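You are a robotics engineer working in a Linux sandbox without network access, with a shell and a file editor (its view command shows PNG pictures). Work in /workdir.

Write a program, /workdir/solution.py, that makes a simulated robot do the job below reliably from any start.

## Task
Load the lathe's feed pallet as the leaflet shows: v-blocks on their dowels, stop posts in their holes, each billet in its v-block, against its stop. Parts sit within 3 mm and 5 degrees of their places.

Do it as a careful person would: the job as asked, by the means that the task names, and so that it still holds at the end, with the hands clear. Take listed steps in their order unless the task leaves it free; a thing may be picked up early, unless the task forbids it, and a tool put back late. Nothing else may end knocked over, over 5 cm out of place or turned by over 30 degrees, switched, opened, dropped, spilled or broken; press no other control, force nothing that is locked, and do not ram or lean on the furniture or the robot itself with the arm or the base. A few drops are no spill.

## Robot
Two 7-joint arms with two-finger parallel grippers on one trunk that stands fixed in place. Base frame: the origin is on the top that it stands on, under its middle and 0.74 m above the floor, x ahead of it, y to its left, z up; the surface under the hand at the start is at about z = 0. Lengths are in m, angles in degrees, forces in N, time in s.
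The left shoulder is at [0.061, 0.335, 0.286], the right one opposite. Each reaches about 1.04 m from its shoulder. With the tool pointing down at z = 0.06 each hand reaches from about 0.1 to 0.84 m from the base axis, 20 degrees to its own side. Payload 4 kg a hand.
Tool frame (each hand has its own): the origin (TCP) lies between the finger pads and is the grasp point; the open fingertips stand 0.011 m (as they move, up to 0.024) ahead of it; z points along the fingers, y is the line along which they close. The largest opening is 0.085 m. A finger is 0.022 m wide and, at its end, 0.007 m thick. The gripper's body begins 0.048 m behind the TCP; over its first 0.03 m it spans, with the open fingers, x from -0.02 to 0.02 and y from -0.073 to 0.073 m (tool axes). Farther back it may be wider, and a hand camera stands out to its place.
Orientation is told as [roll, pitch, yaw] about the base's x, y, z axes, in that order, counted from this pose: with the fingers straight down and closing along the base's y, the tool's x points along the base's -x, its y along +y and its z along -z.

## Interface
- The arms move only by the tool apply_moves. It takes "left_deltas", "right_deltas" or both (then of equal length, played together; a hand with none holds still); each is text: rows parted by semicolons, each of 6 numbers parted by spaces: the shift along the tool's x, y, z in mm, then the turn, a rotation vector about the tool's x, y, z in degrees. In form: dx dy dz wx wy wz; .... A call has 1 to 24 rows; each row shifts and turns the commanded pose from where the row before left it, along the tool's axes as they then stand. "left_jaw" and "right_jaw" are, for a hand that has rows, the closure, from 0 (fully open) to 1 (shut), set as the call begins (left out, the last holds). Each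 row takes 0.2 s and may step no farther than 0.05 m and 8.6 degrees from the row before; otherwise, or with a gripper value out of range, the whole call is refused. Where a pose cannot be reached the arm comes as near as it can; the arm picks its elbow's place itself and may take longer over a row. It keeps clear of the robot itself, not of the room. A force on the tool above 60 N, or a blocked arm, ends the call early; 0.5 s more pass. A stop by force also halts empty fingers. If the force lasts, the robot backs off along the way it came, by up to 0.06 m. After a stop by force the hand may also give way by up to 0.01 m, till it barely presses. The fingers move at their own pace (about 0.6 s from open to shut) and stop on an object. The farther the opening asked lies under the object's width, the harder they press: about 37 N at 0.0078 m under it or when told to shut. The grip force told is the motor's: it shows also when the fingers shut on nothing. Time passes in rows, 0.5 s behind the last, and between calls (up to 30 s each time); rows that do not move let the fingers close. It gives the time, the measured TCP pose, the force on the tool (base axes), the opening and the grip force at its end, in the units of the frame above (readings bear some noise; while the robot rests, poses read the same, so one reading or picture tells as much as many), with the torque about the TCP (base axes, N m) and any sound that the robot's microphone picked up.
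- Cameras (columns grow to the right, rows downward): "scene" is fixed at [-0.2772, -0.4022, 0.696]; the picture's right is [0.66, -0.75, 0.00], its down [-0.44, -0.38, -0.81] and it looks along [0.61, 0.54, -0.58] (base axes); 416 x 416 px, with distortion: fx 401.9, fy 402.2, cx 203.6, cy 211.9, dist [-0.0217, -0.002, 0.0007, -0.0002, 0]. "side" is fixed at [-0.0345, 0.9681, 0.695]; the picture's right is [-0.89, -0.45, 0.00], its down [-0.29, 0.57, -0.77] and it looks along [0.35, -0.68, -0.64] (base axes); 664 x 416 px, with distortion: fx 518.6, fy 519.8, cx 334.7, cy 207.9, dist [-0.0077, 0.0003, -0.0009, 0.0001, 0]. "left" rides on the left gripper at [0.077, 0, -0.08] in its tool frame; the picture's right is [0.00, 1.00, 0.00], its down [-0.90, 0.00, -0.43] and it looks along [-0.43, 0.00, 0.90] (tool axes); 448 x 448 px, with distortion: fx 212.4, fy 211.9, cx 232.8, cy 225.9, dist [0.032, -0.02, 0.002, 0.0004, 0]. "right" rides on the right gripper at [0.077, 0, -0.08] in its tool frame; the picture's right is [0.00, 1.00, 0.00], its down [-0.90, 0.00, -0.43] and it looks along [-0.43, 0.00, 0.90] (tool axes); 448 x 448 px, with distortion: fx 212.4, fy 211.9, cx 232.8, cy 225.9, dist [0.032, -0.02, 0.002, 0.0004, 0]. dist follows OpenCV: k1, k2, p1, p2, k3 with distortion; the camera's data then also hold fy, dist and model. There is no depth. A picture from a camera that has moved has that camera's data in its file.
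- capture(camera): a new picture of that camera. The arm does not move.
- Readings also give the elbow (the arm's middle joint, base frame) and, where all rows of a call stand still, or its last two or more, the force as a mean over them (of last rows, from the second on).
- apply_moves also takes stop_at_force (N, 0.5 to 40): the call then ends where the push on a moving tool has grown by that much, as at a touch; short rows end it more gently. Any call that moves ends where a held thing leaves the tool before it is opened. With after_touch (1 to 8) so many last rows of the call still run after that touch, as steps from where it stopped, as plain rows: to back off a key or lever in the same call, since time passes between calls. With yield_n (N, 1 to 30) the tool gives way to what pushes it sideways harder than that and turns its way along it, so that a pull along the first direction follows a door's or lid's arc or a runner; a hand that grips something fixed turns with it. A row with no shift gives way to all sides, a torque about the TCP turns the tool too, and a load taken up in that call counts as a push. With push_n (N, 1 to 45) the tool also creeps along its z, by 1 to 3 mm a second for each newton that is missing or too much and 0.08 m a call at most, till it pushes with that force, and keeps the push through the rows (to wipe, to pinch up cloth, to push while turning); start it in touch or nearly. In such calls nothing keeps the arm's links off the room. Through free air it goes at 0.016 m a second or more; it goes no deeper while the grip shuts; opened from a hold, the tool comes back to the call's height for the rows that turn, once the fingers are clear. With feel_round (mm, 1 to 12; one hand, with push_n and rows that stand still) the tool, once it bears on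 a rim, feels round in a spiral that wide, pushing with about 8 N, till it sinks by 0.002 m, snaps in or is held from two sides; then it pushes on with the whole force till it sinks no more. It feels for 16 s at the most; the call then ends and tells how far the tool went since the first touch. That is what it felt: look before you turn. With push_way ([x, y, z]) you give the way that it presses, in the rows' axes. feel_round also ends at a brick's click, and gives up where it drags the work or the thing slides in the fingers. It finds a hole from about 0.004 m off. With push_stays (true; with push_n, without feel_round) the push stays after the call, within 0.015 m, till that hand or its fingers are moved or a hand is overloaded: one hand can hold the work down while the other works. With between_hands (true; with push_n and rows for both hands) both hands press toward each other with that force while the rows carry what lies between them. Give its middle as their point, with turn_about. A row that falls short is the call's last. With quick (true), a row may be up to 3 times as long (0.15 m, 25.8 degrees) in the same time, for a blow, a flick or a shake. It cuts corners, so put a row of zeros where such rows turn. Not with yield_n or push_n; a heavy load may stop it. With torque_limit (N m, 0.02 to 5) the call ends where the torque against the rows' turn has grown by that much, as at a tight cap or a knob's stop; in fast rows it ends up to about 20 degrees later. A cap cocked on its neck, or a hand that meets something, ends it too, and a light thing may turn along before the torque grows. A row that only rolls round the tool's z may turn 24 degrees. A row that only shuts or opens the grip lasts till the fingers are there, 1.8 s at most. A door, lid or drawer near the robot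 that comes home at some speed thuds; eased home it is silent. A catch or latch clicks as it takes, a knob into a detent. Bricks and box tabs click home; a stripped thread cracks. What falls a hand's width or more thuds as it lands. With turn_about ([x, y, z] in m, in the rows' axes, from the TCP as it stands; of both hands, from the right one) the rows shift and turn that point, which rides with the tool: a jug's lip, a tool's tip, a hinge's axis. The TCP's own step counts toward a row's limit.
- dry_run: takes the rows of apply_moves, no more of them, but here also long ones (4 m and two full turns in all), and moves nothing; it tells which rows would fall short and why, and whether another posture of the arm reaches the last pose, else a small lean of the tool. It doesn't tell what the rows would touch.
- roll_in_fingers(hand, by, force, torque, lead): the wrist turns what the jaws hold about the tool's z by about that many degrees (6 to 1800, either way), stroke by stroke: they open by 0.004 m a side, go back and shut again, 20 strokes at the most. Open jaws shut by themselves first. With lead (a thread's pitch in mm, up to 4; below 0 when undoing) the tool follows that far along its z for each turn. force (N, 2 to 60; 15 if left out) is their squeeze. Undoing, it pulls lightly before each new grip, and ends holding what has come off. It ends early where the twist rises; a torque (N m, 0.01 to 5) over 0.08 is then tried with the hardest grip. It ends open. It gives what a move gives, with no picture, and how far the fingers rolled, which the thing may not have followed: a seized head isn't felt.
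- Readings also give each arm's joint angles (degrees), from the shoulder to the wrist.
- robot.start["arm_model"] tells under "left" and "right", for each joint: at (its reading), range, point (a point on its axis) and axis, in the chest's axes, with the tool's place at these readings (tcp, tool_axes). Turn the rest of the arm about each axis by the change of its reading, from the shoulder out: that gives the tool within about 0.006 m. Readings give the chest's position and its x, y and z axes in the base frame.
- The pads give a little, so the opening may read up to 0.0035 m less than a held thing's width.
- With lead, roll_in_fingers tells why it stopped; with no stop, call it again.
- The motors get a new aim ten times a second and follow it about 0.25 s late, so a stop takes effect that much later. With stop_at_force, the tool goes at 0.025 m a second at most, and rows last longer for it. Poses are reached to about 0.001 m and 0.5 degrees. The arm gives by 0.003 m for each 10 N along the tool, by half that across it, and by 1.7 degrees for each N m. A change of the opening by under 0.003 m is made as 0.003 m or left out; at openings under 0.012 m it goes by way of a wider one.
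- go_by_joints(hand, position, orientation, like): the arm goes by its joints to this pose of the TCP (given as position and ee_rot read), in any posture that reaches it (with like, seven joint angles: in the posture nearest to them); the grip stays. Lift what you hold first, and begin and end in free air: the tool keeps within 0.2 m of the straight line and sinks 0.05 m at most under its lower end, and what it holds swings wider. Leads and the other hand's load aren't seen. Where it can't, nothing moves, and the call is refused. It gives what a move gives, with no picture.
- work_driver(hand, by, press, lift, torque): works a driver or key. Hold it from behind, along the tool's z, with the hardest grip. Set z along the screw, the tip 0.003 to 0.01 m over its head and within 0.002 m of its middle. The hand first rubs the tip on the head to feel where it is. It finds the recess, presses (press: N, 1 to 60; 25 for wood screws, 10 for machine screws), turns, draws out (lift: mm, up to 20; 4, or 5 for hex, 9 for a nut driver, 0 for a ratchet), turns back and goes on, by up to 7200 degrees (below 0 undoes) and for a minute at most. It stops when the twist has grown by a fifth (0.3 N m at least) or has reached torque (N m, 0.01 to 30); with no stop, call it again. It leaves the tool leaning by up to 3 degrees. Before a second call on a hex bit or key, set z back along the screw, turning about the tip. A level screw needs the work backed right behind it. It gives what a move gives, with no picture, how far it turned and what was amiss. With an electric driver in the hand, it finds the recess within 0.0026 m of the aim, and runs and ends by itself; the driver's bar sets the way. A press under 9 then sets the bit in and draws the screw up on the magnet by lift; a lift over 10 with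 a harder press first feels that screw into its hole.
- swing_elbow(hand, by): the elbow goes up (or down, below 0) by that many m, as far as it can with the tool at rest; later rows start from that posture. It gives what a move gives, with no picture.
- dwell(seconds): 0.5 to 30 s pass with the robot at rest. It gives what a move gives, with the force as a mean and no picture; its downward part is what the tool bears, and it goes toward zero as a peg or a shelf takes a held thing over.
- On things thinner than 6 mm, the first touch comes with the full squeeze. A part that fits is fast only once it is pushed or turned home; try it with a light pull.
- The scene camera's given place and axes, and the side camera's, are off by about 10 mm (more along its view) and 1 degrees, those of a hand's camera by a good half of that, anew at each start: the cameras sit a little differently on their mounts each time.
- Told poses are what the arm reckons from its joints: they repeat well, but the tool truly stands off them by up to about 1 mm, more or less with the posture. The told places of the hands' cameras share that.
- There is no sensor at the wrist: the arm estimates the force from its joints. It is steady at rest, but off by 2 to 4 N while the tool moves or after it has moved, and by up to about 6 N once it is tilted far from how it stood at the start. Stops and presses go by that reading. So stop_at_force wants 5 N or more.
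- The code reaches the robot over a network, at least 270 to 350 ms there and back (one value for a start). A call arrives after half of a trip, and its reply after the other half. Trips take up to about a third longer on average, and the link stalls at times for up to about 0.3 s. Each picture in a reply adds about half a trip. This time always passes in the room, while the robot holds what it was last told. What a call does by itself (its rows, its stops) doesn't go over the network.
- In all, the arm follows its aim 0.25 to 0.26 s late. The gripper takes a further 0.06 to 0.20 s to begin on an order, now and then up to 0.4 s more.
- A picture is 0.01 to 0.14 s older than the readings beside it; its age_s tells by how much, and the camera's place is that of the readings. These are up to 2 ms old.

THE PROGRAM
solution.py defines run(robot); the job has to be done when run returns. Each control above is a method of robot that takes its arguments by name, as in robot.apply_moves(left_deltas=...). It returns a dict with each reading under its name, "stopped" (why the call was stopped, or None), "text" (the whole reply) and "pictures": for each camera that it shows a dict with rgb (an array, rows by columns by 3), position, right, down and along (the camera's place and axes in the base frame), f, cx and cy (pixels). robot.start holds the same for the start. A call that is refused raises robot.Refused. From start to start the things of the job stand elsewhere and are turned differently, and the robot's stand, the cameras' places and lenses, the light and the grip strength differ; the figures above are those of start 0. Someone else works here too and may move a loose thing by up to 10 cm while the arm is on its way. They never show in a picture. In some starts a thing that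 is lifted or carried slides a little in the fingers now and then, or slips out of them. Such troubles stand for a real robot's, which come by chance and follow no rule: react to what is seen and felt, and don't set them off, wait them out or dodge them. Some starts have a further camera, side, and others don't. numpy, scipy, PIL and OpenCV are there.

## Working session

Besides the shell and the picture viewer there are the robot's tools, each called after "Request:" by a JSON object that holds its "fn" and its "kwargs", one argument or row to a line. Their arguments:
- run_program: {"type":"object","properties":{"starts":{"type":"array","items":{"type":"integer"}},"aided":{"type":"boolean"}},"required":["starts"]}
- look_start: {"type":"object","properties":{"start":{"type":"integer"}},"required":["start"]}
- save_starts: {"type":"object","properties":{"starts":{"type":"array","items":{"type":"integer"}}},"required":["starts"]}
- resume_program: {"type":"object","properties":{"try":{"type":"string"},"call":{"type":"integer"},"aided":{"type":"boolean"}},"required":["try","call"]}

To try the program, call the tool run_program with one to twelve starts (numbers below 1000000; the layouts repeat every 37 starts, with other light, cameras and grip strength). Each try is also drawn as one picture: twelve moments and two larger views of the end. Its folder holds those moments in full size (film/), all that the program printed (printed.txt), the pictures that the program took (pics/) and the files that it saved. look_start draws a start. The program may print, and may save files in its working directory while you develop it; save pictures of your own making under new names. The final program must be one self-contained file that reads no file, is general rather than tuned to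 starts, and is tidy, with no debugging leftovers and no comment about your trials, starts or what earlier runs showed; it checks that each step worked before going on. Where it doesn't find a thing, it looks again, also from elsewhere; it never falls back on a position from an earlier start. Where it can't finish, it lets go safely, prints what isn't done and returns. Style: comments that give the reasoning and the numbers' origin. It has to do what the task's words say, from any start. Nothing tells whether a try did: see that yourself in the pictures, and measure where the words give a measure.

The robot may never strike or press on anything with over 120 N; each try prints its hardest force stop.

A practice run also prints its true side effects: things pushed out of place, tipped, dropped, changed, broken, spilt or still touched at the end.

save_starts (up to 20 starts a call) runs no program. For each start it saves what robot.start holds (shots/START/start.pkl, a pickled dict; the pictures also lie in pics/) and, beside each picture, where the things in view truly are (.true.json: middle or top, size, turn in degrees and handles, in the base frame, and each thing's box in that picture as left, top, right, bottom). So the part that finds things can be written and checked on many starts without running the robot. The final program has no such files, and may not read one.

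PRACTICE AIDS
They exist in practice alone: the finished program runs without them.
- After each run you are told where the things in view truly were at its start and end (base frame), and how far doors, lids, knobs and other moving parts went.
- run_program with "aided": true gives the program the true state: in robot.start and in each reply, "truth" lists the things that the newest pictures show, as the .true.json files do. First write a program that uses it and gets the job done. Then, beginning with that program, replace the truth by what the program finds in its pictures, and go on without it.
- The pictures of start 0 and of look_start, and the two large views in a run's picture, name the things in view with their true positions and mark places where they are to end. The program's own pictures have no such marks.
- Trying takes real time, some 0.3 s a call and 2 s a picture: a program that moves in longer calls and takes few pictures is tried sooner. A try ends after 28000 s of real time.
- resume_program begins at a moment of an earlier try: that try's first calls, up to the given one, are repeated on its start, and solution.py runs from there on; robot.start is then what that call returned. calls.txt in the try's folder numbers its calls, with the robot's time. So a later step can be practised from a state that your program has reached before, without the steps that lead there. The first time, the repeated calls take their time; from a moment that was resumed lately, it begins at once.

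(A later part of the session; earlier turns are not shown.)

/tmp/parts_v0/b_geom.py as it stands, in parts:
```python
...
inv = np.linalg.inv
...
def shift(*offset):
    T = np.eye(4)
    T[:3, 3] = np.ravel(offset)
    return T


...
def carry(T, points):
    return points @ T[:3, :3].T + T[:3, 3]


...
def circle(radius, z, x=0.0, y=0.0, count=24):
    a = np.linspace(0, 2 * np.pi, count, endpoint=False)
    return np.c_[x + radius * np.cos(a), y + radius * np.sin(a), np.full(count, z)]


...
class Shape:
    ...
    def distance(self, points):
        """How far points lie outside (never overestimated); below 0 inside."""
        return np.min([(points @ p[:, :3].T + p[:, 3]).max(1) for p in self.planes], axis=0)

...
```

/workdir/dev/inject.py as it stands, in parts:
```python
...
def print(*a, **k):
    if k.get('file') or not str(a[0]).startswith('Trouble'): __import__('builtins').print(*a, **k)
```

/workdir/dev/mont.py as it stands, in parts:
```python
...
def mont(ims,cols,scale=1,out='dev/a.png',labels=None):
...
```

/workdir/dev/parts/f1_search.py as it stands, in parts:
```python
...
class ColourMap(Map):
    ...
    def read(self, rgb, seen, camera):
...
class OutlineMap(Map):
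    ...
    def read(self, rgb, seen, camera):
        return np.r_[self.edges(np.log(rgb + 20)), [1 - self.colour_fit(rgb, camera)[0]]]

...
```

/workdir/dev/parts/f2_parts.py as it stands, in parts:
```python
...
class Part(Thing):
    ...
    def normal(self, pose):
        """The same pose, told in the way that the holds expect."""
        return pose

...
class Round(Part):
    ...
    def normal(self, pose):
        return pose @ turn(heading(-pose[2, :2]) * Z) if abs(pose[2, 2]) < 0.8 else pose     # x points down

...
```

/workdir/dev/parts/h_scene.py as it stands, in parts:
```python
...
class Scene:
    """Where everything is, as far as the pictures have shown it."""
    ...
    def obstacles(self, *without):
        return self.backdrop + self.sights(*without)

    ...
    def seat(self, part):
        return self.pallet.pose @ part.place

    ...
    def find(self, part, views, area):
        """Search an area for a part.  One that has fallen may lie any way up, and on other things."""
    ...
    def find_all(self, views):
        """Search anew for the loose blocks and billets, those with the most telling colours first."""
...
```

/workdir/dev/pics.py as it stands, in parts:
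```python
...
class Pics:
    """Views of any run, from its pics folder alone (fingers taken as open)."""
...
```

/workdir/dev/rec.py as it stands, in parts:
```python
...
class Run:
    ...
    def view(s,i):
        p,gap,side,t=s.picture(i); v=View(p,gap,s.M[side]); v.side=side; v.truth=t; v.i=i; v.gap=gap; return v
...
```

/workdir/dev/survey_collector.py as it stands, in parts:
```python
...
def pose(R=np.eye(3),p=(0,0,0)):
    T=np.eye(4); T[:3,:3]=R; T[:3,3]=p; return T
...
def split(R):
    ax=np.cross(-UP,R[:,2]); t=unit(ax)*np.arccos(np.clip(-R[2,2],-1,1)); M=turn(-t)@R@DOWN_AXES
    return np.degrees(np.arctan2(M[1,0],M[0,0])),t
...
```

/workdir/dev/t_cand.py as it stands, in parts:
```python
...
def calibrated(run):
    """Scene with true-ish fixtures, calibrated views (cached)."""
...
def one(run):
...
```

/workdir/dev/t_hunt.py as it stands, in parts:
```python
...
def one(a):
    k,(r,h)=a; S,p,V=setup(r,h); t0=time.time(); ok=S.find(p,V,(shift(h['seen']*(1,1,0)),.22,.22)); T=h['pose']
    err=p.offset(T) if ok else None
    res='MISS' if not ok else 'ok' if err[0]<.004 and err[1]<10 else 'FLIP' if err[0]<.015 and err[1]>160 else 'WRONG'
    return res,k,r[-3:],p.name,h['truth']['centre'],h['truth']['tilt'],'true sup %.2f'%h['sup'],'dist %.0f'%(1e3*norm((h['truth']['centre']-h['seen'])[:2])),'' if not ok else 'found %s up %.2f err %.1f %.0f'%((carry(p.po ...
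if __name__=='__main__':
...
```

Request:
{"fn": "run_program", "kwargs": {
  "starts": [1060,1061,1062,1063,1064,1065,1066,1067,1068,1069,1070,1071]
}}

```text
start 1060: the program ran to its end; ended at 857 s after 417 calls; force stops 0; side effects: none; picture: runs/036_start1060/film.png
truly, at the start (base frame, m): pallet plate middle [0.223, 0.166, 0.015], turned -86.0 degrees; blue v-block middle [0.478, 0.399, 0.017], turned -97.0 degrees; stop post middle [0.415, 0.238, 0.038], turned -90.0 degrees; aluminium billet middle [0.33, -0.16, 0.034], turned -90.0 degrees; green v-block middle [0.286, 0.541, 0.013], turned -1.0 degrees; stop post middle [0.415, 0.194, 0.038], turned -90.0 degrees; copper billet middle [0.392, -0.16, 0.024], turned -90.0 degrees; red v-block middle [0.44, 0.551, 0.016], turned 47.0 degrees; stop post middle [0.415, 0.15, 0.038], turned -90.0 degrees; nylon billet middle [0.126, -0.18, 0.02], turned 130.0 degrees; yellow v-block middle [0.143, 0.426, 0.014], turned 166.0 degrees; stop post middle [0.415, 0.106, 0.038], turned -90.0 degrees; steel billet middle [0.454, -0.206, 0.023], turned -92.0 degrees; white v-block middle [0.413, 0.313, 0.012], turned -161.0 degrees; stop post middle [0.415, 0.062, 0.038], turned -90.0 degrees; brass billet middle [0.247, -0.135, 0.021], turned 78.0 degrees
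truly, at the end (base frame, m): pallet plate middle [0.223, 0.166, 0.015], turned -86.0 degrees; blue v-block middle [0.208, 0.317, 0.036], turned -85.0 degrees; stop post middle [0.301, 0.019, 0.039], turned -87.0 degrees; aluminium billet middle [0.209, 0.317, 0.065], turned 5.0 degrees; green v-block middle [0.215, 0.242, 0.032], turned -86.0 degrees; stop post middle [0.274, 0.094, 0.039], turned -86.0 degrees; copper billet middle [0.215, 0.241, 0.053], turned -176.0 degrees; red v-block middle [0.221, 0.165, 0.035], turned 95.0 degrees; stop post middle [0.289, 0.171, 0.039], turned -87.0 degrees; nylon billet middle [0.221, 0.165, 0.061], turned -175.0 degrees; yellow v-block middle [0.227, 0.089, 0.033], turned 94.0 degrees; stop post middle [0.263, 0.245, 0.039], turned -177.0 degrees; steel billet middle [0.226, 0.089, 0.055], turned -176.0 degrees; white v-block middle [0.232, 0.013, 0.031], turned -86.0 degrees; stop post middle [0.277, 0.322, 0.039], turned -146.0 degrees; brass billet middle [0.233, 0.013, 0.051], turned 4.0 degrees
Trouble: the left hand was stopped in row 6 (left hand): the held thing left the tool; the commanded pose is now the measured one.
The pallet is loaded.

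start 1061: the program ran to its end; ended at 751 s after 386 calls; force stops 0; side effects: none; picture: runs/036_start1061/film.png
truly, at the start (base frame, m): pallet plate middle [0.31, 0.21, 0.015], turned -89.0 degrees; blue v-block middle [0.462, 0.492, 0.017], turned -65.0 degrees; stop post middle [0.465, 0.288, 0.038], turned -90.0 degrees; aluminium billet middle [0.38, -0.11, 0.034], turned -90.0 degrees; green v-block middle [0.213, 0.591, 0.013], turned 165.0 degrees; stop post middle [0.465, 0.244, 0.038], turned -90.0 degrees; copper billet middle [0.467, -0.042, 0.018], turned 85.0 degrees; red v-block middle [0.404, 0.642, 0.016], turned 59.0 degrees; stop post middle [0.465, 0.2, 0.038], turned -90.0 degrees; nylon billet middle [0.087, -0.043, 0.02], turned -123.0 degrees; yellow v-block middle [0.17, 0.477, 0.014], turned -139.0 degrees; stop post middle [0.465, 0.156, 0.038], turned -90.0 degrees; steel billet middle [0.642, -0.115, 0.016], turned 111.0 degrees; white v-block middle [0.475, 0.393, 0.012], turned 10.0 degrees; stop post middle [0.465, 0.112, 0.038], turned -90.0 degrees; brass billet middle [0.318, -0.11, 0.022], turned -90.0 degrees
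truly, at the end (base frame, m): pallet plate middle [0.31, 0.21, 0.015], turned -89.0 degrees; blue v-block middle [0.305, 0.362, 0.036], turned -89.0 degrees; stop post middle [0.377, 0.058, 0.039], turned -179.0 degrees; aluminium billet middle [0.306, 0.362, 0.065], turned -179.0 degrees; green v-block middle [0.306, 0.286, 0.032], turned 91.0 degrees; stop post middle [0.357, 0.134, 0.039], turned 30.0 degrees; copper billet middle [0.307, 0.286, 0.053], turned 1.0 degrees; red v-block middle [0.307, 0.21, 0.035], turned 91.0 degrees; stop post middle [0.375, 0.211, 0.039], turned -59.0 degrees; nylon billet middle [0.307, 0.21, 0.061], turned 1.0 degrees; yellow v-block middle [0.307, 0.134, 0.033], turned 91.0 degrees; stop post middle [0.355, 0.286, 0.039], turned -30.0 degrees; steel billet middle [0.309, 0.134, 0.056], turned -179.0 degrees; white v-block middle [0.308, 0.057, 0.031], turned -90.0 degrees; stop post middle [0.374, 0.362, 0.039], turned 150.0 degrees; brass billet middle [0.309, 0.057, 0.051], turned 0.0 degrees
The pallet is loaded.

start 1062: the program ran to its end; ended at 1743 s after 628 calls; force stops 0; side effects: none; picture: runs/036_start1062/film.png
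truly, at the start (base frame, m): pallet plate middle [0.263, 0.1, 0.015], turned -90.0 degrees; blue v-block middle [0.423, 0.359, 0.017], turned -108.0 degrees; stop post middle [0.415, 0.188, 0.038], turned -90.0 degrees; aluminium billet middle [0.327, -0.306, 0.023], turned -1.0 degrees; green v-block middle [0.109, 0.426, 0.013], turned -170.0 degrees; stop post middle [0.415, 0.144, 0.038], turned -90.0 degrees; copper billet middle [0.392, -0.21, 0.024], turned -90.0 degrees; red v-block middle [0.305, 0.567, 0.016], turned -13.0 degrees; stop post middle [0.415, 0.1, 0.038], turned -90.0 degrees; nylon billet middle [0.173, -0.148, 0.02], turned 14.0 degrees; yellow v-block middle [0.252, 0.377, 0.014], turned -19.0 degrees; stop post middle [0.415, 0.056, 0.038], turned -90.0 degrees; steel billet middle [0.449, -0.051, 0.016], turned -168.0 degrees; white v-block middle [0.436, 0.262, 0.012], turned -128.0 degrees; stop post middle [0.415, 0.012, 0.038], turned -90.0 degrees; brass billet middle [0.268, -0.21, 0.022], turned -90.0 degrees
truly, at the end (base frame, m): pallet plate middle [0.263, 0.1, 0.015], turned -90.0 degrees; blue v-block middle [0.26, 0.253, 0.036], turned -90.0 degrees; stop post middle [0.329, -0.052, 0.039], turned -180.0 degrees; aluminium billet middle [0.261, 0.253, 0.065], turned 0.0 degrees; green v-block middle [0.26, 0.176, 0.032], turned 90.0 degrees; stop post middle [0.308, 0.024, 0.039], turned 179.0 degrees; copper billet middle [0.392, -0.21, 0.024], turned -90.0 degrees; red v-block middle [0.26, 0.1, 0.035], turned -90.0 degrees; stop post middle [0.329, 0.1, 0.039], turned 59.0 degrees; nylon billet middle [0.261, 0.1, 0.061], turned 180.0 degrees; yellow v-block middle [0.26, 0.024, 0.033], turned 90.0 degrees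; stop post middle [0.309, 0.176, 0.039], turned -120.0 degrees; steel billet middle [0.449, -0.051, 0.016], turned -168.0 degrees; white v-block middle [0.26, -0.052, 0.031], turned 90.0 degrees; stop post middle [0.329, 0.252, 0.039], turned -120.0 degrees; brass billet middle [0.247, -0.182, 0.02], turned -91.0 degrees
Trouble: the left hand was stopped in row 4 (left hand): the held thing left the tool; the commanded pose is now the measured one.
Trouble: the brass billet was not found.
Trouble: the brass billet was not found.
Trouble: the brass billet was not found.
Not done: brass billet, copper billet, steel billet

start 1063: the program ran to its end; ended at 813 s after 401 calls; force stops 0; side effects: none; picture: runs/036_start1063/film.png
truly, at the start (base frame, m): pallet plate middle [0.303, 0.152, 0.015], turned -92.0 degrees; blue v-block middle [0.399, 0.488, 0.017], turned -128.0 degrees; stop post middle [0.465, 0.238, 0.038], turned -90.0 degrees; aluminium billet middle [0.379, -0.203, 0.032], turned -95.0 degrees; green v-block middle [0.152, 0.541, 0.013], turned 158.0 degrees; stop post middle [0.465, 0.194, 0.038], turned -90.0 degrees; copper billet middle [0.442, -0.16, 0.024], turned -90.0 degrees; red v-block middle [0.524, 0.594, 0.016], turned -172.0 degrees; stop post middle [0.465, 0.15, 0.038], turned -90.0 degrees; nylon billet middle [0.162, -0.085, 0.02], turned 97.0 degrees; yellow v-block middle [0.299, 0.454, 0.014], turned -156.0 degrees; stop post middle [0.465, 0.106, 0.038], turned -90.0 degrees; steel billet middle [0.509, -0.027, 0.016], turned -8.0 degrees; white v-block middle [0.462, 0.377, 0.012], turned 68.0 degrees; stop post middle [0.465, 0.062, 0.038], turned -90.0 degrees; brass billet middle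 [0.318, -0.16, 0.022], turned -90.0 degrees
truly, at the end (base frame, m): pallet plate middle [0.303, 0.152, 0.015], turned -92.0 degrees; blue v-block middle [0.305, 0.304, 0.036], turned -92.0 degrees; stop post middle [0.364, -0.002, 0.039], turned -124.0 degrees; aluminium billet middle [0.306, 0.304, 0.065], turned 178.0 degrees; green v-block middle [0.303, 0.228, 0.032], turned 89.0 degrees; stop post middle [0.346, 0.075, 0.039], turned -151.0 degrees; copper billet middle [0.304, 0.228, 0.053], turned -1.0 degrees; red v-block middle [0.3, 0.152, 0.035], turned 88.0 degrees; stop post middle [0.369, 0.15, 0.039], turned -92.0 degrees; nylon billet middle [0.301, 0.152, 0.061], turned 178.0 degrees; yellow v-block middle [0.298, 0.076, 0.033], turned 88.0 degrees; stop post middle [0.352, 0.227, 0.039], turned -124.0 degrees; steel billet middle [0.299, 0.076, 0.056], turned -2.0 degrees; white v-block middle [0.295, 0.0, 0.031], turned -92.0 degrees; stop post middle [0.374, 0.302, 0.039], turned 29.0 degrees; brass billet middle [0.296, 0.0, 0.051], turned -2.0 degrees
Trouble: lifting the red v-block, the hand was stopped in row 7 (left hand): the held thing left the tool; the commanded pose is now the measured one.
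The pallet is loaded.

start 1064: the program ran to its end; ended at 794 s after 392 calls; force stops 0; side effects: none; picture: runs/036_start1064/film.png
truly, at the start (base frame, m): pallet plate middle [0.264, 0.1, 0.015], turned 111.0 degrees; blue v-block middle [0.436, 0.406, 0.017], turned -76.0 degrees; stop post middle [0.465, 0.188, 0.038], turned -90.0 degrees; aluminium billet middle [0.38, -0.21, 0.034], turned -90.0 degrees; green v-block middle [0.358, 0.504, 0.013], turned -45.0 degrees; stop post middle [0.465, 0.144, 0.038], turned -90.0 degrees; copper billet middle [0.415, -0.325, 0.014], turned -163.0 degrees; red v-block middle [0.476, 0.521, 0.016], turned 126.0 degrees; stop post middle [0.465, 0.1, 0.038], turned -90.0 degrees; nylon billet middle [0.203, -0.253, 0.02], turned 146.0 degrees; yellow v-block middle [0.242, 0.38, 0.014], turned -79.0 degrees; stop post middle [0.465, 0.056, 0.038], turned -90.0 degrees; steel billet middle [0.529, -0.186, 0.026], turned -91.0 degrees; white v-block middle [0.471, 0.307, 0.012], turned -5.0 degrees; stop post middle [0.465, 0.012, 0.038], turned -90.0 degrees; brass billet middle [0.318, -0.21, 0.022], turned -90.0 degrees
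truly, at the end (base frame, m): pallet plate middle [0.264, 0.1, 0.015], turned 111.0 degrees; blue v-block middle [0.322, -0.041, 0.036], turned 111.0 degrees; stop post middle [0.147, 0.217, 0.039], turned 21.0 degrees; aluminium billet middle [0.321, -0.041, 0.065], turned -159.0 degrees; green v-block middle [0.294, 0.03, 0.032], turned -69.0 degrees; stop post middle [0.195, 0.154, 0.039], turned 22.0 degrees; copper billet middle [0.295, 0.03, 0.053], turned -159.0 degrees; red v-block middle [0.267, 0.1, 0.035], turned 111.0 degrees; stop post middle [0.203, 0.076, 0.039], turned 46.0 degrees; nylon billet middle [0.266, 0.1, 0.061], turned 21.0 degrees; yellow v-block middle [0.239, 0.172, 0.033], turned -69.0 degrees; stop post middle [0.249, 0.012, 0.039], turned 22.0 degrees; steel billet middle [0.239, 0.172, 0.056], turned -159.0 degrees; white v-block middle [0.212, 0.242, 0.031], turned -68.0 degrees; stop post middle [0.258, -0.066, 0.039], turned -68.0 degrees; brass billet middle [0.211, 0.242, 0.051], turned -158.0 degrees
The pallet is loaded.

start 1065: the program ran to its end; ended at 750 s after 386 calls; force stops 0; side effects: none; picture: runs/036_start1065/film.png
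truly, at the start (base frame, m): pallet plate middle [0.295, 0.189, 0.015], turned -91.0 degrees; blue v-block middle [0.457, 0.466, 0.017], turned 8.0 degrees; stop post middle [0.465, 0.288, 0.038], turned -90.0 degrees; aluminium billet middle [0.38, -0.11, 0.034], turned -90.0 degrees; green v-block middle [0.39, 0.589, 0.013], turned -74.0 degrees; stop post middle [0.465, 0.244, 0.038], turned -90.0 degrees; copper billet middle [0.442, -0.11, 0.024], turned -90.0 degrees; red v-block middle [0.602, 0.55, 0.016], turned 43.0 degrees; stop post middle [0.465, 0.2, 0.038], turned -90.0 degrees; nylon billet middle [0.19, -0.14, 0.02], turned -41.0 degrees; yellow v-block middle [0.258, 0.461, 0.014], turned -147.0 degrees; stop post middle [0.465, 0.156, 0.038], turned -90.0 degrees; steel billet middle [0.565, -0.1, 0.021], turned -27.0 degrees; white v-block middle [0.446, 0.368, 0.012], turned 52.0 degrees; stop post middle [0.465, 0.112, 0.038], turned -90.0 degrees; brass billet middle [0.318, -0.11, 0.022], turned -90.0 degrees
truly, at the end (base frame, m): pallet plate middle [0.295, 0.189, 0.015], turned -91.0 degrees; blue v-block middle [0.294, 0.341, 0.036], turned 89.0 degrees; stop post middle [0.359, 0.036, 0.039], turned 179.0 degrees; aluminium billet middle [0.295, 0.341, 0.065], turned -1.0 degrees; green v-block middle [0.293, 0.265, 0.032], turned -91.0 degrees; stop post middle [0.34, 0.113, 0.039], turned 149.0 degrees; copper billet middle [0.293, 0.265, 0.053], turned 179.0 degrees; red v-block middle [0.292, 0.189, 0.035], turned -90.0 degrees; stop post middle [0.361, 0.188, 0.039], turned 150.0 degrees; nylon billet middle [0.292, 0.189, 0.061], turned 0.0 degrees; yellow v-block middle [0.292, 0.113, 0.033], turned 89.0 degrees; stop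 post middle [0.342, 0.265, 0.039], turned -61.0 degrees; steel billet middle [0.291, 0.113, 0.056], turned -1.0 degrees; white v-block middle [0.291, 0.037, 0.031], turned 90.0 degrees; stop post middle [0.363, 0.34, 0.039], turned -150.0 degrees; brass billet middle [0.291, 0.037, 0.051], turned 180.0 degrees
The pallet is loaded.

start 1066: the program ran to its end; ended at 755 s after 396 calls; force stops 0; side effects: none; picture: runs/036_start1066/film.png
truly, at the start (base frame, m): pallet plate middle [0.246, 0.2, 0.015], turned 92.0 degrees; blue v-block middle [0.597, 0.458, 0.017], turned -21.0 degrees; stop post middle [0.465, 0.288, 0.038], turned -90.0 degrees; aluminium billet middle [0.411, -0.192, 0.023], turned 19.0 degrees; green v-block middle [0.329, 0.697, 0.013], turned 172.0 degrees; stop post middle [0.465, 0.244, 0.038], turned -90.0 degrees; copper billet middle [0.474, -0.034, 0.014], turned 63.0 degrees; red v-block middle [0.438, 0.646, 0.016], turned -165.0 degrees; stop post middle [0.465, 0.2, 0.038], turned -90.0 degrees; nylon billet middle [0.256, -0.092, 0.031], turned -91.0 degrees; yellow v-block middle [0.273, 0.495, 0.014], turned -52.0 degrees; stop post middle [0.465, 0.156, 0.038], turned -90.0 degrees; steel billet middle [0.622, -0.138, 0.016], turned -61.0 degrees; white v-block middle [0.501, 0.371, 0.012], turned 135.0 degrees; stop post middle [0.465, 0.112, 0.038], turned -90.0 degrees; brass billet middle [0.318, -0.11, 0.022], turned -90.0 degrees
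truly, at the end (base frame, m): pallet plate middle [0.246, 0.2, 0.015], turned 92.0 degrees; blue v-block middle [0.253, 0.048, 0.036], turned 91.0 degrees; stop post middle [0.175, 0.35, 0.039], turned -28.0 degrees; aluminium billet middle [0.253, 0.048, 0.065], turned 1.0 degrees; green v-block middle [0.251, 0.124, 0.032], turned 92.0 degrees; stop post middle [0.198, 0.274, 0.039], turned 32.0 degrees; copper billet middle [0.251, 0.124, 0.053], turned -178.0 degrees; red v-block middle [0.248, 0.2, 0.035], turned -88.0 degrees; stop post middle [0.18, 0.198, 0.039], turned 3.0 degrees; nylon billet middle [0.248, 0.2, 0.061], turned -178.0 degrees; yellow v-block middle [0.246, 0.276, 0.033], turned -88.0 degrees; stop post middle [0.202, 0.123, 0.039], turned 92.0 degrees; steel billet middle [0.246, 0.276, 0.056], turned -178.0 degrees; white v-block middle [0.243, 0.352, 0.031], turned 92.0 degrees; stop post middle [0.185, 0.046, 0.039], turned 62.0 degrees; brass billet middle [0.243, 0.352, 0.051], turned -178.0 degrees
The pallet is loaded.

start 1067: the program ran to its end; ended at 830 s after 414 calls; force stops 0; side effects: none; picture: runs/036_start1067/film.png
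truly, at the start (base frame, m): pallet plate middle [0.297, 0.21, 0.015], turned -87.0 degrees; blue v-block middle [0.481, 0.477, 0.017], turned -16.0 degrees; stop post middle [0.465, 0.288, 0.038], turned -90.0 degrees; aluminium billet middle [0.38, -0.11, 0.034], turned -90.0 degrees; green v-block middle [0.245, 0.646, 0.013], turned -124.0 degrees; stop post middle [0.465, 0.244, 0.038], turned -90.0 degrees; copper billet middle [0.445, 0.04, 0.014], turned -138.0 degrees; red v-block middle [0.478, 0.588, 0.016], turned 141.0 degrees; stop post middle [0.465, 0.2, 0.038], turned -90.0 degrees; nylon billet middle [0.213, -0.02, 0.02], turned -168.0 degrees; yellow v-block middle [0.237, 0.486, 0.014], turned -87.0 degrees; stop post middle [0.465, 0.156, 0.038], turned -90.0 degrees; steel billet middle [0.504, -0.11, 0.027], turned -90.0 degrees; white v-block middle [0.539, 0.374, 0.012], turned -150.0 degrees; stop post middle [0.465, 0.112, 0.038], turned -90.0 degrees; brass billet middle [0.318, -0.11, 0.022], turned -90.0 degrees
truly, at the end (base frame, m): pallet plate middle [0.297, 0.21, 0.015], turned -87.0 degrees; blue v-block middle [0.285, 0.362, 0.036], turned -87.0 degrees; stop post middle [0.371, 0.062, 0.039], turned -177.0 degrees; aluminium billet middle [0.286, 0.362, 0.065], turned 3.0 degrees; green v-block middle [0.29, 0.286, 0.032], turned -87.0 degrees; stop post middle [0.346, 0.137, 0.039], turned -87.0 degrees; copper billet middle [0.29, 0.286, 0.053], turned -177.0 degrees; red v-block middle [0.294, 0.21, 0.035], turned 94.0 degrees; stop post middle [0.362, 0.214, 0.039], turned -87.0 degrees; nylon billet middle [0.294, 0.21, 0.061], turned -176.0 degrees; yellow v-block middle [0.298, 0.134, 0.033], turned -87.0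 degrees; stop post middle [0.338, 0.289, 0.039], turned -87.0 degrees; steel billet middle [0.298, 0.134, 0.056], turned 3.0 degrees; white v-block middle [0.302, 0.058, 0.031], turned -87.0 degrees; stop post middle [0.354, 0.366, 0.039], turned -9.0 degrees; brass billet middle [0.303, 0.058, 0.051], turned -177.0 degrees
Trouble: lifting the stop post 1, the hand was stopped in row 7 (left hand): the held thing left the tool; the commanded pose is now the measured one.
Trouble: lifting the brass billet, the hand was stopped in row 7 (left hand): the held thing left the tool; the commanded pose is now the measured one.
The pallet is loaded.

start 1068: the program ran to its end; ended at 769 s after 398 calls; force stops 0; side effects: none; picture: runs/036_start1068/film.png
truly, at the start (base frame, m): pallet plate middle [0.313, 0.1, 0.015], turned -90.0 degrees; blue v-block middle [0.484, 0.383, 0.017], turned -97.0 degrees; stop post middle [0.465, 0.188, 0.038], turned -90.0 degrees; aluminium billet middle [0.38, -0.21, 0.034], turned -90.0 degrees; green v-block middle [0.382, 0.36, 0.013], turned -173.0 degrees; stop post middle [0.465, 0.144, 0.038], turned -90.0 degrees; copper billet middle [0.462, -0.121, 0.014], turned 50.0 degrees; red v-block middle [0.46, 0.499, 0.016], turned -19.0 degrees; stop post middle [0.465, 0.1, 0.038], turned -90.0 degrees; nylon billet middle [0.184, -0.167, 0.02], turned 34.0 degrees; yellow v-block middle [0.155, 0.262, 0.014], turned 176.0 degrees; stop post middle [0.465, 0.056, 0.038], turned -90.0 degrees; steel billet middle [0.555, -0.291, 0.016], turned -163.0 degrees; white v-block middle [0.522, 0.263, 0.012], turned 180.0 degrees; stop post middle [0.465, 0.012, 0.038], turned -90.0 degrees; brass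 billet middle [0.318, -0.232, 0.022], turned -90.0 degrees
truly, at the end (base frame, m): pallet plate middle [0.313, 0.1, 0.015], turned -90.0 degrees; blue v-block middle [0.31, 0.253, 0.036], turned -90.0 degrees; stop post middle [0.379, -0.051, 0.039], turned -120.0 degrees; aluminium billet middle [0.31, 0.253, 0.065], turned -180.0 degrees; green v-block middle [0.31, 0.176, 0.032], turned -90.0 degrees; stop post middle [0.359, 0.024, 0.039], turned -90.0 degrees; copper billet middle [0.309, 0.176, 0.053], turned 0.0 degrees; red v-block middle [0.31, 0.1, 0.035], turned -90.0 degrees; stop post middle [0.379, 0.1, 0.039], turned -90.0 degrees; nylon billet middle [0.311, 0.1, 0.061], turned 180.0 degrees; yellow v-block middle [0.31, 0.025, 0.033], turned -90.0 degrees; stop post middle [0.359, 0.177, 0.039], turned -90.0 degrees; steel billet middle [0.311, 0.025, 0.056], turned -180.0 degrees; white v-block middle [0.31, -0.052, 0.031], turned 90.0 degrees; stop post middle [0.378, 0.252, 0.039], turned 112.0 degrees; brass billet middle [0.311, -0.052, 0.051], turned 0.0 degrees
The pallet is loaded.

start 1069: the program ran to its end; ended at 798 s after 399 calls; force stops 0; side effects: none; picture: runs/036_start1069/film.png
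truly, at the start (base frame, m): pallet plate middle [0.306, 0.181, 0.015], turned -78.0 degrees; blue v-block middle [0.411, 0.446, 0.017], turned 69.0 degrees; stop post middle [0.465, 0.288, 0.038], turned -90.0 degrees; aluminium billet middle [0.38, -0.11, 0.034], turned -90.0 degrees; green v-block middle [0.415, 0.584, 0.013], turned 17.0 degrees; stop post middle [0.465, 0.244, 0.038], turned -90.0 degrees; copper billet middle [0.487, -0.205, 0.014], turned -38.0 degrees; red v-block middle [0.56, 0.532, 0.016], turned 82.0 degrees; stop post middle [0.465, 0.2, 0.038], turned -90.0 degrees; nylon billet middle [0.246, -0.278, 0.02], turned -163.0 degrees; yellow v-block middle [0.301, 0.493, 0.014], turned -142.0 degrees; stop post middle [0.465, 0.156, 0.038], turned -90.0 degrees; steel billet middle [0.621, -0.108, 0.016], turned -123.0 degrees; white v-block middle [0.505, 0.412, 0.012], turned -162.0 degrees; stop post middle [0.465, 0.112, 0.038], turned -90.0 degrees; brass billet middle [0.318, -0.11, 0.022], turned -90.0 degrees
truly, at the end (base frame, m): pallet plate middle [0.306, 0.181, 0.015], turned -78.0 degrees; blue v-block middle [0.27, 0.328, 0.036], turned 103.0 degrees; stop post middle [0.403, 0.047, 0.039], turned -168.0 degrees; aluminium billet middle [0.271, 0.328, 0.065], turned 13.0 degrees; green v-block middle [0.287, 0.255, 0.032], turned 102.0 degrees; stop post middle [0.367, 0.116, 0.039], turned -174.0 degrees; copper billet middle [0.287, 0.255, 0.053], turned 12.0 degrees; red v-block middle [0.303, 0.18, 0.035], turned 103.0 degrees; stop post middle [0.37, 0.195, 0.039], turned 44.0 degrees; nylon billet middle [0.304, 0.181, 0.061], turned -167.0 degrees; yellow v-block middle [0.32, 0.106, 0.033], turned -78.0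 degrees; stop post middle [0.334, 0.265, 0.039], turned -108.0 degrees; steel billet middle [0.32, 0.106, 0.056], turned 12.0 degrees; white v-block middle [0.336, 0.031, 0.031], turned 102.0 degrees; stop post middle [0.337, 0.344, 0.039], turned 70.0 degrees; brass billet middle [0.336, 0.031, 0.051], turned -168.0 degrees
The pallet is loaded.

start 1070: the program ran to its end; ended at 738 s after 385 calls; force stops 0; side effects: none; picture: runs/036_start1070/film.png
truly, at the start (base frame, m): pallet plate middle [0.277, 0.191, 0.015], turned -95.0 degrees; blue v-block middle [0.414, 0.498, 0.017], turned -160.0 degrees; stop post middle [0.465, 0.288, 0.038], turned -90.0 degrees; aluminium billet middle [0.38, -0.11, 0.034], turned -90.0 degrees; green v-block middle [0.291, 0.587, 0.013], turned 16.0 degrees; stop post middle [0.465, 0.244, 0.038], turned -90.0 degrees; copper billet middle [0.58, -0.161, 0.014], turned -41.0 degrees; red v-block middle [0.506, 0.557, 0.016], turned -74.0 degrees; stop post middle [0.465, 0.2, 0.038], turned -90.0 degrees; nylon billet middle [0.23, -0.18, 0.02], turned 149.0 degrees; yellow v-block middle [0.299, 0.47, 0.014], turned -102.0 degrees; stop post middle [0.465, 0.156, 0.038], turned -90.0 degrees; steel billet middle [0.504, 0.0, 0.016], turned 25.0 degrees; white v-block middle [0.503, 0.36, 0.012], turned -83.0 degrees; stop post middle [0.465, 0.112, 0.038], turned -90.0 degrees; brass billet middle [0.318, -0.11, 0.022], turned -90.0 degrees
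truly, at the end (base frame, m): pallet plate middle [0.277, 0.191, 0.015], turned -95.0 degrees; blue v-block middle [0.288, 0.343, 0.036], turned -95.0 degrees; stop post middle [0.329, 0.033, 0.039], turned 176.0 degrees; aluminium billet middle [0.288, 0.343, 0.065], turned -5.0 degrees; green v-block middle [0.282, 0.266, 0.032], turned -95.0 degrees; stop post middle [0.316, 0.111, 0.039], turned -95.0 degrees; copper billet middle [0.281, 0.266, 0.053], turned 175.0 degrees; red v-block middle [0.275, 0.191, 0.035], turned -95.0 degrees; stop post middle [0.343, 0.185, 0.039], turned -125.0 degrees; nylon billet middle [0.275, 0.191, 0.061], turned 175.0 degrees; yellow v-block middle [0.268, 0.115, 0.033], turned -95.0 degrees; stop post middle [0.329, 0.262, 0.039], turned -65.0 degrees; steel billet middle [0.268, 0.115, 0.056], turned -5.0 degrees; white v-block middle [0.261, 0.04, 0.031], turned 84.0 degrees; stop post middle [0.356, 0.336, 0.039], turned 25.0 degrees; brass billet middle [0.261, 0.04, 0.051], turned -6.0 degrees
The pallet is loaded.

start 1071: the program ran to its end; ended at 753 s after 391 calls; force stops 0; side effects: none; picture: runs/036_start1071/film.png
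truly, at the start (base frame, m): pallet plate middle [0.307, 0.213, 0.015], turned -97.0 degrees; blue v-block middle [0.517, 0.489, 0.017], turned -83.0 degrees; stop post middle [0.465, 0.288, 0.038], turned -90.0 degrees; aluminium billet middle [0.38, -0.11, 0.034], turned -90.0 degrees; green v-block middle [0.418, 0.637, 0.013], turned 8.0 degrees; stop post middle [0.465, 0.244, 0.038], turned -90.0 degrees; copper billet middle [0.442, -0.147, 0.023], turned -88.0 degrees; red v-block middle [0.534, 0.601, 0.016], turned -10.0 degrees; stop post middle [0.465, 0.2, 0.038], turned -90.0 degrees; nylon billet middle [0.179, -0.159, 0.02], turned -50.0 degrees; yellow v-block middle [0.218, 0.502, 0.014], turned -56.0 degrees; stop post middle [0.465, 0.156, 0.038], turned -90.0 degrees; steel billet middle [0.463, 0.001, 0.016], turned 118.0 degrees; white v-block middle [0.39, 0.508, 0.012], turned -106.0 degrees; stop post middle [0.465, 0.112, 0.038], turned -90.0 degrees; brass billet middle [0.297, -0.192, 0.017], turned -76.0 degrees
truly, at the end (base frame, m): pallet plate middle [0.307, 0.213, 0.015], turned -97.0 degrees; blue v-block middle [0.323, 0.365, 0.036], turned -97.0 degrees; stop post middle [0.353, 0.054, 0.039], turned -127.0 degrees; aluminium billet middle [0.324, 0.365, 0.065], turned -7.0 degrees; green v-block middle [0.314, 0.289, 0.032], turned 83.0 degrees; stop post middle [0.343, 0.132, 0.039], turned -98.0 degrees; copper billet middle [0.314, 0.289, 0.053], turned 173.0 degrees; red v-block middle [0.304, 0.213, 0.035], turned -97.0 degrees; stop post middle [0.372, 0.205, 0.039], turned 82.0 degrees; nylon billet middle [0.304, 0.213, 0.061], turned -7.0 degrees; yellow v-block middle [0.294, 0.139, 0.033], turned -97.0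 degrees; stop post middle [0.362, 0.283, 0.039], turned 172.0 degrees; steel billet middle [0.295, 0.138, 0.056], turned -7.0 degrees; white v-block middle [0.285, 0.063, 0.031], turned -97.0 degrees; stop post middle [0.391, 0.355, 0.039], turned 53.0 degrees; brass billet middle [0.286, 0.063, 0.051], turned -7.0 degrees
The pallet is loaded.
```

```bash
cd /workdir; cp solution.py dev/bak/final_036.py; cat dev/pics.py; cat dev/t_cand.py | head -30; grep -n -i 'left the' runs/036_start1062/calls.txt | cut -c1-200; ls runs/036_start1062/pics | wc -l; sed -n '300,312p' runs/036_start1062/calls.txt | cut -c1-160
```

```text
exec(open('/workdir/dev/lib.py').read())
np.set_printoptions(suppress=True,precision=3,linewidth=160)
class Pics:
    """Views of any run, from its pics folder alone (fingers taken as open)."""
    def __init__(s,run,n=None):
        s.d=glob.glob(f'/workdir/runs/{run}')[0]
        s.fs=sorted((f for f in glob.glob(s.d+'/pics/*.png') if '/000_' not in f),key=lambda f:int(f.split('/')[-1].split('_')[0]))
        s.M={h:Camera() for h in('left','right')}
        V=[s.view(i) for i in range(8)]
        for h in s.M: s.M[h].bench=bench_tones([v for v in V if v.side==h])
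    def view(s,i,gap=.085):
        f=s.fs[i]; p=json.load(open(f[:-4]+'.json')); p['rgb']=cv2.imread(f)[...,::-1]
        if 'f' not in p: p['f']=p['fx']
        side=f[:-4].split('_')[-1]; v=View(p,gap,s.M[side]); v.side=side; v.file=f; return v
def begun(P,verbose=False):
    """Replay begin() up to the search for parts. Returns scene and views."""
    V=[P.view(i) for i in range(8)]; S=Scene(); k=8
    assert S.find_fixtures(V)
    for side in('right','left'):
        vs=[]
        for n in (4,2):
            while n and P.view(k).side==side: vs.append(P.view(k)); k+=1; n-=1
            for flip in (0,180):
                m,pose,sup=fit_mount(vs,S.pallet.shape,S.pallet.pose@turn(flip*Z))
                if sup>.7: break
            if sup>.7: break
        P.M[side].mount,S.pallet.pose=m,pose; V+=vs
        if verbose: print(side,sup,twist(inv(CAMERA)@m))
    S.refine_fixtures(V)
    return S,V
def layout(run): return int(run.split('start')[-1])%37
def true_xy(run,name):
    name={'pallet':'pallet plate'}.get(name,name); T=truth(layout(run))
    if name=='post rack': return np.mean([t['centre'] for t in T if t['name']=='stop post'],0)[:2] if sum(t['name']=='stop post' for t in T)==5 else None
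    return next((np.array(t['centre'][:2]) for t in T if t['name']==name),None)
def runs(first=17):
    r=sorted(d.split('/')[-1] for d in glob.glob('/workdir/runs/*') if int(d.split('/')[-1][:3])>=first and len(glob.glob(d+'/pics/*.png'))>=18)
    return list({x.split('start')[1]:x for x in r}.values())
import os; os.environ['OMP_NUM_THREADS']=os.environ['OPENBLAS_NUM_THREADS']='1'
exec(open('/workdir/dev/pics.py').read()); cv2.setNumThreads(1)
def calibrated(run):
    """Scene with true-ish fixtures, calibrated views (cached)."""
    P=Pics(run); f=f'/workdir/dev/cache/{run}.pkl'; S=Scene()
    if not os.path.exists(f):
        V=[P.view(i) for i in range(8)]; k=8
        if P.view(8).side=='left':
            if len(P.fs)<20: return None
            k=14; V+=[P.view(i) for i in range(8,14)]
        if not S.find_fixtures(V): return None
        for side in('right','left'):
            vs=[]
            for n in (4,2):
                while n and k<len(P.fs) and P.view(k).side==side: vs.append(P.view(k)); k+=1; n-=1
                if not vs: return None
                for flip in (0,180):
                    m,pose,sup=fit_mount(vs,S.pallet.shape,S.pallet.pose@turn(flip*Z))
                    if sup>.7: break
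                if sup>.7: break
            P.M[side].mount,S.pallet.pose=m,pose; V+=vs; print(run,side,'%.2f'%sup,len(vs),flush=True) if sup<.78 else 0
        S.refine_fixtures(V)
        pickle.dump((k,P.M['left'].mount,P.M['right'].mount,S.pallet.pose,S.rack.pose,[T for s,T in S.fixtures if s is LEAFLET]),open(f,'wb'))
    k,P.M['left'].mount,P.M['right'].mount,S.pallet.pose,S.rack.pose,L=pickle.load(open(f,'rb')); S.furnish(L)
    for post, y in zip([part for part in S.parts if isinstance(part, Post)], RACK_HOLES): post.pose = S.rack.pose @ shift(0, y, RACK_TOP)
    return S,[P.view(i) for i in range(k)],P
def one(run):
    c=calibrated(run)
    if c is None: print('skip',run); return []
    S,V,P=c; out=[]
408
300 616.7 s apply_moves
301 617.9 s apply_moves
302 619.1 s apply_moves
303 620.4 s apply_moves
304 622.5 s apply_moves
305 623.8 s apply_moves
306 624.1 s capture
307 626.2 s apply_moves
308 626.6 s capture
309 628.8 s apply_moves
310 630.8 s apply_moves
311 631.1 s capture
312 632.8 s apply_moves
```

```bash
cd /workdir; sed -n '312,400p' runs/036_start1062/calls.txt | cut -c1-160 | awk '{printf "%s:%s:%s ",$1,$2,substr($4,1,3)}'; ls runs/036_start1062/pics | grep png | sed -n '125,150p' | tr '\n' ' '; cat dev/mont.py
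```

```text
312:632.8:app 313:637.7:app 314:638.0:cap 315:640.3:app 316:640.7:cap 317:643.6:app 318:645.9:app 319:647.7:app 320:650.0:app 321:651.6:app 322:653.5:app 323:658.1:app 324:658.5:cap 325:662.9:app 326:663.3:cap 327:667.8:app 328:668.1:cap 329:677.7:app 330:680.5:app 331:680.8:cap 332:685.3:app 333:685.7:cap 334:690.1:app 335:690.5:cap 336:700.5:app 337:702.7:app 338:703.1:cap 339:707.5:app 340:707.9:cap 341:712.4:app 342:712.8:cap 343:721.5:app 344:723.6:app 345:724.0:cap 346:728.5:app 347:728.8:cap 348:734.8:app 349:738.1:app 350:744.0:app 351:746.4:app 352:746.8:cap 353:757.3:app 354:762.0:app 355:762.3:cap 356:766.7:app 357:767.1:cap 358:771.5:app 359:771.9:cap 360:781.6:app 361:787.3:app 362:792.0:app 363:792.4:cap 364:796.8:app 365:797.2:cap 366:801.7:app 367:802.0:cap 368:813.0:app 369:814.7:app 370:815.1:cap 371:819.6:app 372:819.9:cap 373:824.4:app 374:824.8:cap 375:835.1:app 376:840.8:app 377:843.4:app 378:843.7:cap 379:848.2:app 380:848.6:cap 381:853.1:app 382:853.5:cap 383:864.7:app 384:870.5:app 385:871.6:app 386:877.3:app 387:880.2:app 388:880.5:cap 389:885.0:app 390:885.3:cap 391:891.1:app 392:891.4:cap 393:901.4:app 394:905.0:app 395:911.0:app 396:916.0:app 397:916.4:cap 398:920.8:app 399:921.2:cap 400:925.7:app 472_left.png 474_left.png 478_left.png 480_left.png 482_left.png 485_left.png 487_left.png 489_left.png 492_left.png 494_left.png 497_left.png 500_left.png 502_left.png 507_right.png 510_right.png 512_right.png 515_right.png 519_right.png 521_right.png 523_right.png 526_right.png 528_right.png 530_right.png 535_right.png 537_right.png 539_right.png import cv2,sys,numpy as np
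def mont(ims,cols,scale=1,out='dev/a.png',labels=None):
    o=[]
    for i,a in enumerate(ims):
        if isinstance(a,str): a=cv2.imread(a)
        a=cv2.resize(a,None,fx=scale,fy=scale,interpolation=cv2.INTER_CUBIC if scale>1 else cv2.INTER_AREA)
        if labels: cv2.putText(a,str(labels[i]),(3,16),0,0.55,(0,0,255),2)
        o.append(a)
    H=max(a.shape[0] for a in o);W=max(a.shape[1] for a in o)
    o=[cv2.copyMakeBorder(a,0,H-a.shape[0],0,W-a.shape[1],0) for a in o]
    while len(o)%cols:o.append(np.zeros_like(o[0]))
    cv2.imwrite(out,np.vstack([np.hstack(o[i:i+cols]) for i in range(0,len(o),cols)]))
if __name__=='__main__':
    f=sys.argv[3:]; mont(f,int(sys.argv[1]),float(sys.argv[2]),labels=[x.split('/')[-1][:-4] for x in f])
```

```bash
cd /workdir; P=runs/036_start1062/pics; python3 dev/mont.py 3 1 $P/316_*.png $P/324_*.png $P/326_*.png $P/328_*.png $P/331_*.png $P/333_*.png
```

```text
[ WARN:0@0.019] global loadsave.cpp:275 findDecoder imread_('runs/036_start1062/pics/324_*.png'): can't open/read file: check file path/integrity
Traceback (most recent call last):
  File "/workdir/dev/mont.py", line 14, in <module>
    f=sys.argv[3:]; mont(f,int(sys.argv[1]),float(sys.argv[2]),labels=[x.split('/')[-1][:-4] for x in f])
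                    ~~~~^^^^^^^^^^^^^^^^^^^^^^^^^^^^^^^^^^^^^^^^^^^^^^^^^^^^^^^^^^^^^^^^^^^^^^^^^^^^^^^^^
  File "/workdir/dev/mont.py", line 6, in mont
    a=cv2.resize(a,None,fx=scale,fy=scale,interpolation=cv2.INTER_CUBIC if scale>1 else cv2.INTER_AREA)
cv2.error: OpenCV(4.12.0) /io/opencv/modules/imgproc/src/resize.cpp:4208: error: (-215:Assertion failed) !ssize.empty() in function 'resize'
```

View /workdir/dev/a.png

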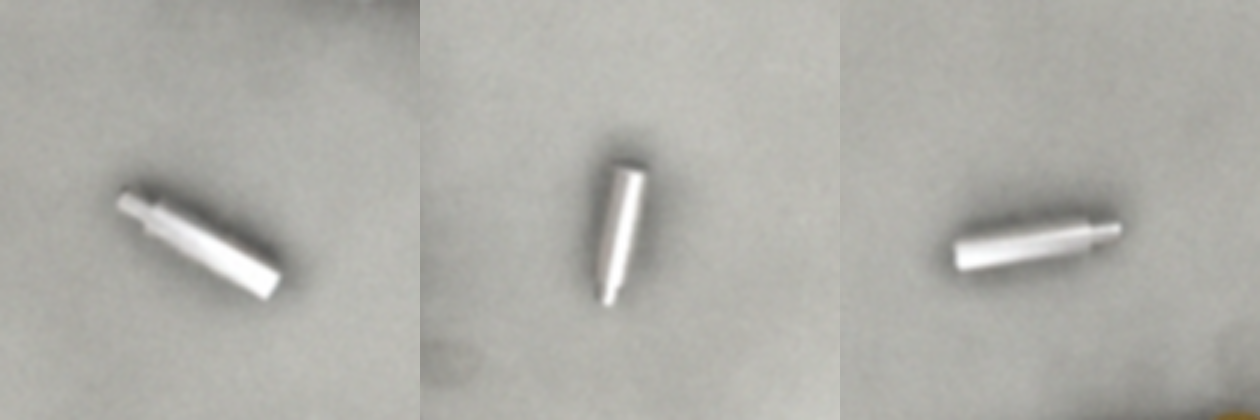

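```bash
cd /workdir; cat > /tmp/s.py <<'E'
exec(open('/workdir/dev/t_cand.py').read().split("def one(run)")[0])
run='036_start1062'; P=Pics(run)
caps=[int(l.split()[0]) for l in open(P.d+'/calls.txt') if 'capture' in l]
ix={c:i for i,c in enumerate(caps)}
idx=[314,316,324,326,328,331]
mont([P.fs[ix[c]] for c in idx],3,1,labels=idx)
E
python3 /tmp/s.py
```

```text
(no output)
```

View /workdir/dev/a.png

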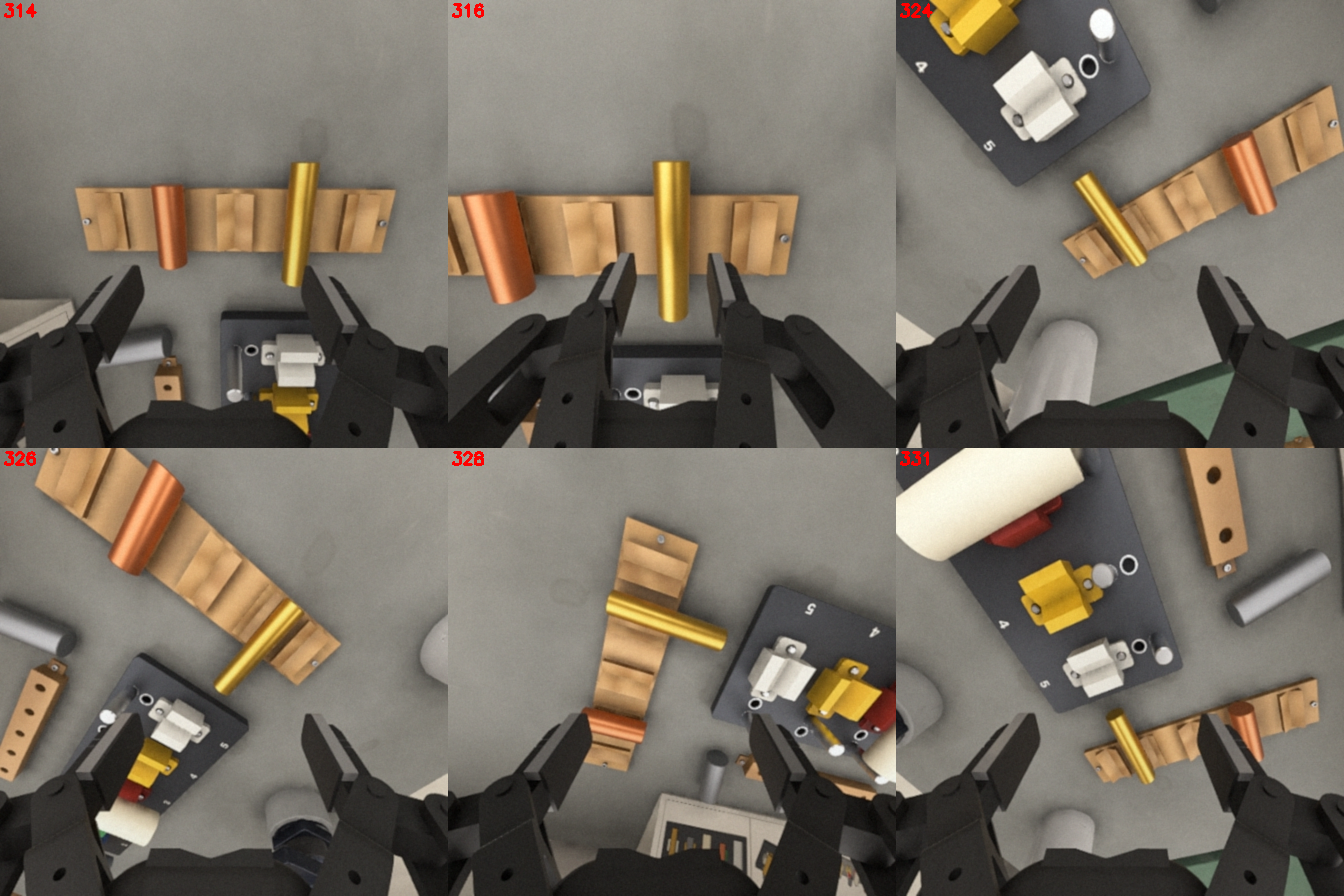

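```bash
cd /workdir; cat > /tmp/s2.py <<'E'
exec(open('/tmp/s.py').read().split("idx=")[0])
S,V,P=calibrated(run); S.find_all(V)
for p in S.parts:
    if p.step<3 or p.colour in('aluminium','nylon'): p.pose=S.seat(p); p.done=True
b=[p for p in S.parts if p.colour=='brass'][0]; b.pose=None; b.fallen=True
W=[P.view(ix[c]) for c in (324,326,328)]
_l=Scene.lodged
def lodged(self,part,pose):
    r=_l(self,part,pose); pose=part.normal(pose); points = carry(pose, part.shape.skin)
    room = np.min([points[:, 2], *(shape.distance(carry(inv(T), points)) for shape, T in self.obstacles(part))], 0)
    borne = points[room < max(room.min(), 0) + 0.004] - carry(pose, part.shape.middle)
    print(r,carry(pose,part.shape.middle)*1e3,'tilt %.1f'%np.degrees(np.arcsin(pose[2,2])),'sup %.2f'%LS[-1],'room %.1f'%(room.min()*1e3),'steady %.1f'%((borne @ circle(1, 0).T).max(0).min()*1e3), carry(inv(S.rack.pose),pose[:3,3])*1e3); return r
Scene.lodged=lodged
_fp=fit_pose; LS=[]
def fit_pose(*a,**k): r=_fp(*a,**k); LS.append(r[1]); return r
print(S.find(b,W,(shift(.26,-.2,0),.22,.22)))
E
python3 /tmp/s2.py
```

```text
False [ 246.76  -181.645   17.963] tilt 0.9 sup 0.76 room -2.9 steady -11.8 [-167.273 -281.128   17.963]
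False [ 246.772 -181.611   17.938] tilt 0.9 sup 0.75 room -2.9 steady -11.8 [-167.26  -281.094   17.938]
False [ 246.739 -181.633   18.139] tilt 0.8 sup 0.76 room -2.7 steady -11.8 [-167.293 -281.117   18.139]
False [ 243.992 -180.243   34.792] tilt 1.4 sup 0.56 room 12.9 steady 6.7 [-170.037 -279.72    34.792]
False [ 249.776 -179.417   55.719] tilt -0.7 sup 0.52 room 23.8 steady -59.8 [-164.252 -278.908   55.719]
False [ 249.752 -179.446   55.567] tilt -0.7 sup 0.52 room 23.8 steady -59.8 [-164.276 -278.937   55.567]
True [275.941   1.401  66.054] tilt -0.4 sup 0.48 room 3.4 steady 1.3 [-137.691  -98.148   66.054]
True [254.228  10.099  53.582] tilt -15.6 sup 0.38 room -4.9 steady 7.9 [-159.384  -89.401   53.582]
False [228.544   8.875  61.252] tilt 1.5 sup 0.32 room 0.9 steady -11.2 [-185.071  -90.569   61.252]
False [232.175   4.797  55.111] tilt -2.9 sup 0.26 room -3.0 steady -12.0 [-181.449  -94.655   55.111]
False [ 246.756 -181.647   17.978] tilt 0.9 sup 0.76 room -2.9 steady -11.8 [-167.277 -281.131   17.978]
False [ 246.751 -181.673   17.958] tilt 0.9 sup 0.75 room -2.9 steady -11.8 [-167.281 -281.157   17.958]
False [ 246.738 -181.63    18.147] tilt 0.8 sup 0.76 room -2.7 steady -11.8 [-167.295 -281.114   18.147]
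False [ 243.892 -180.325   34.518] tilt 1.5 sup 0.57 room 12.4 steady 6.7 [-170.138 -279.803   34.518]
False [ 249.778 -179.419   55.728] tilt -0.7 sup 0.52 room 23.8 steady -59.8 [-164.25  -278.91    55.728]
False [ 249.789 -179.464   55.604] tilt -0.6 sup 0.52 room 23.8 steady -59.8 [-164.239 -278.954   55.604]
False
```

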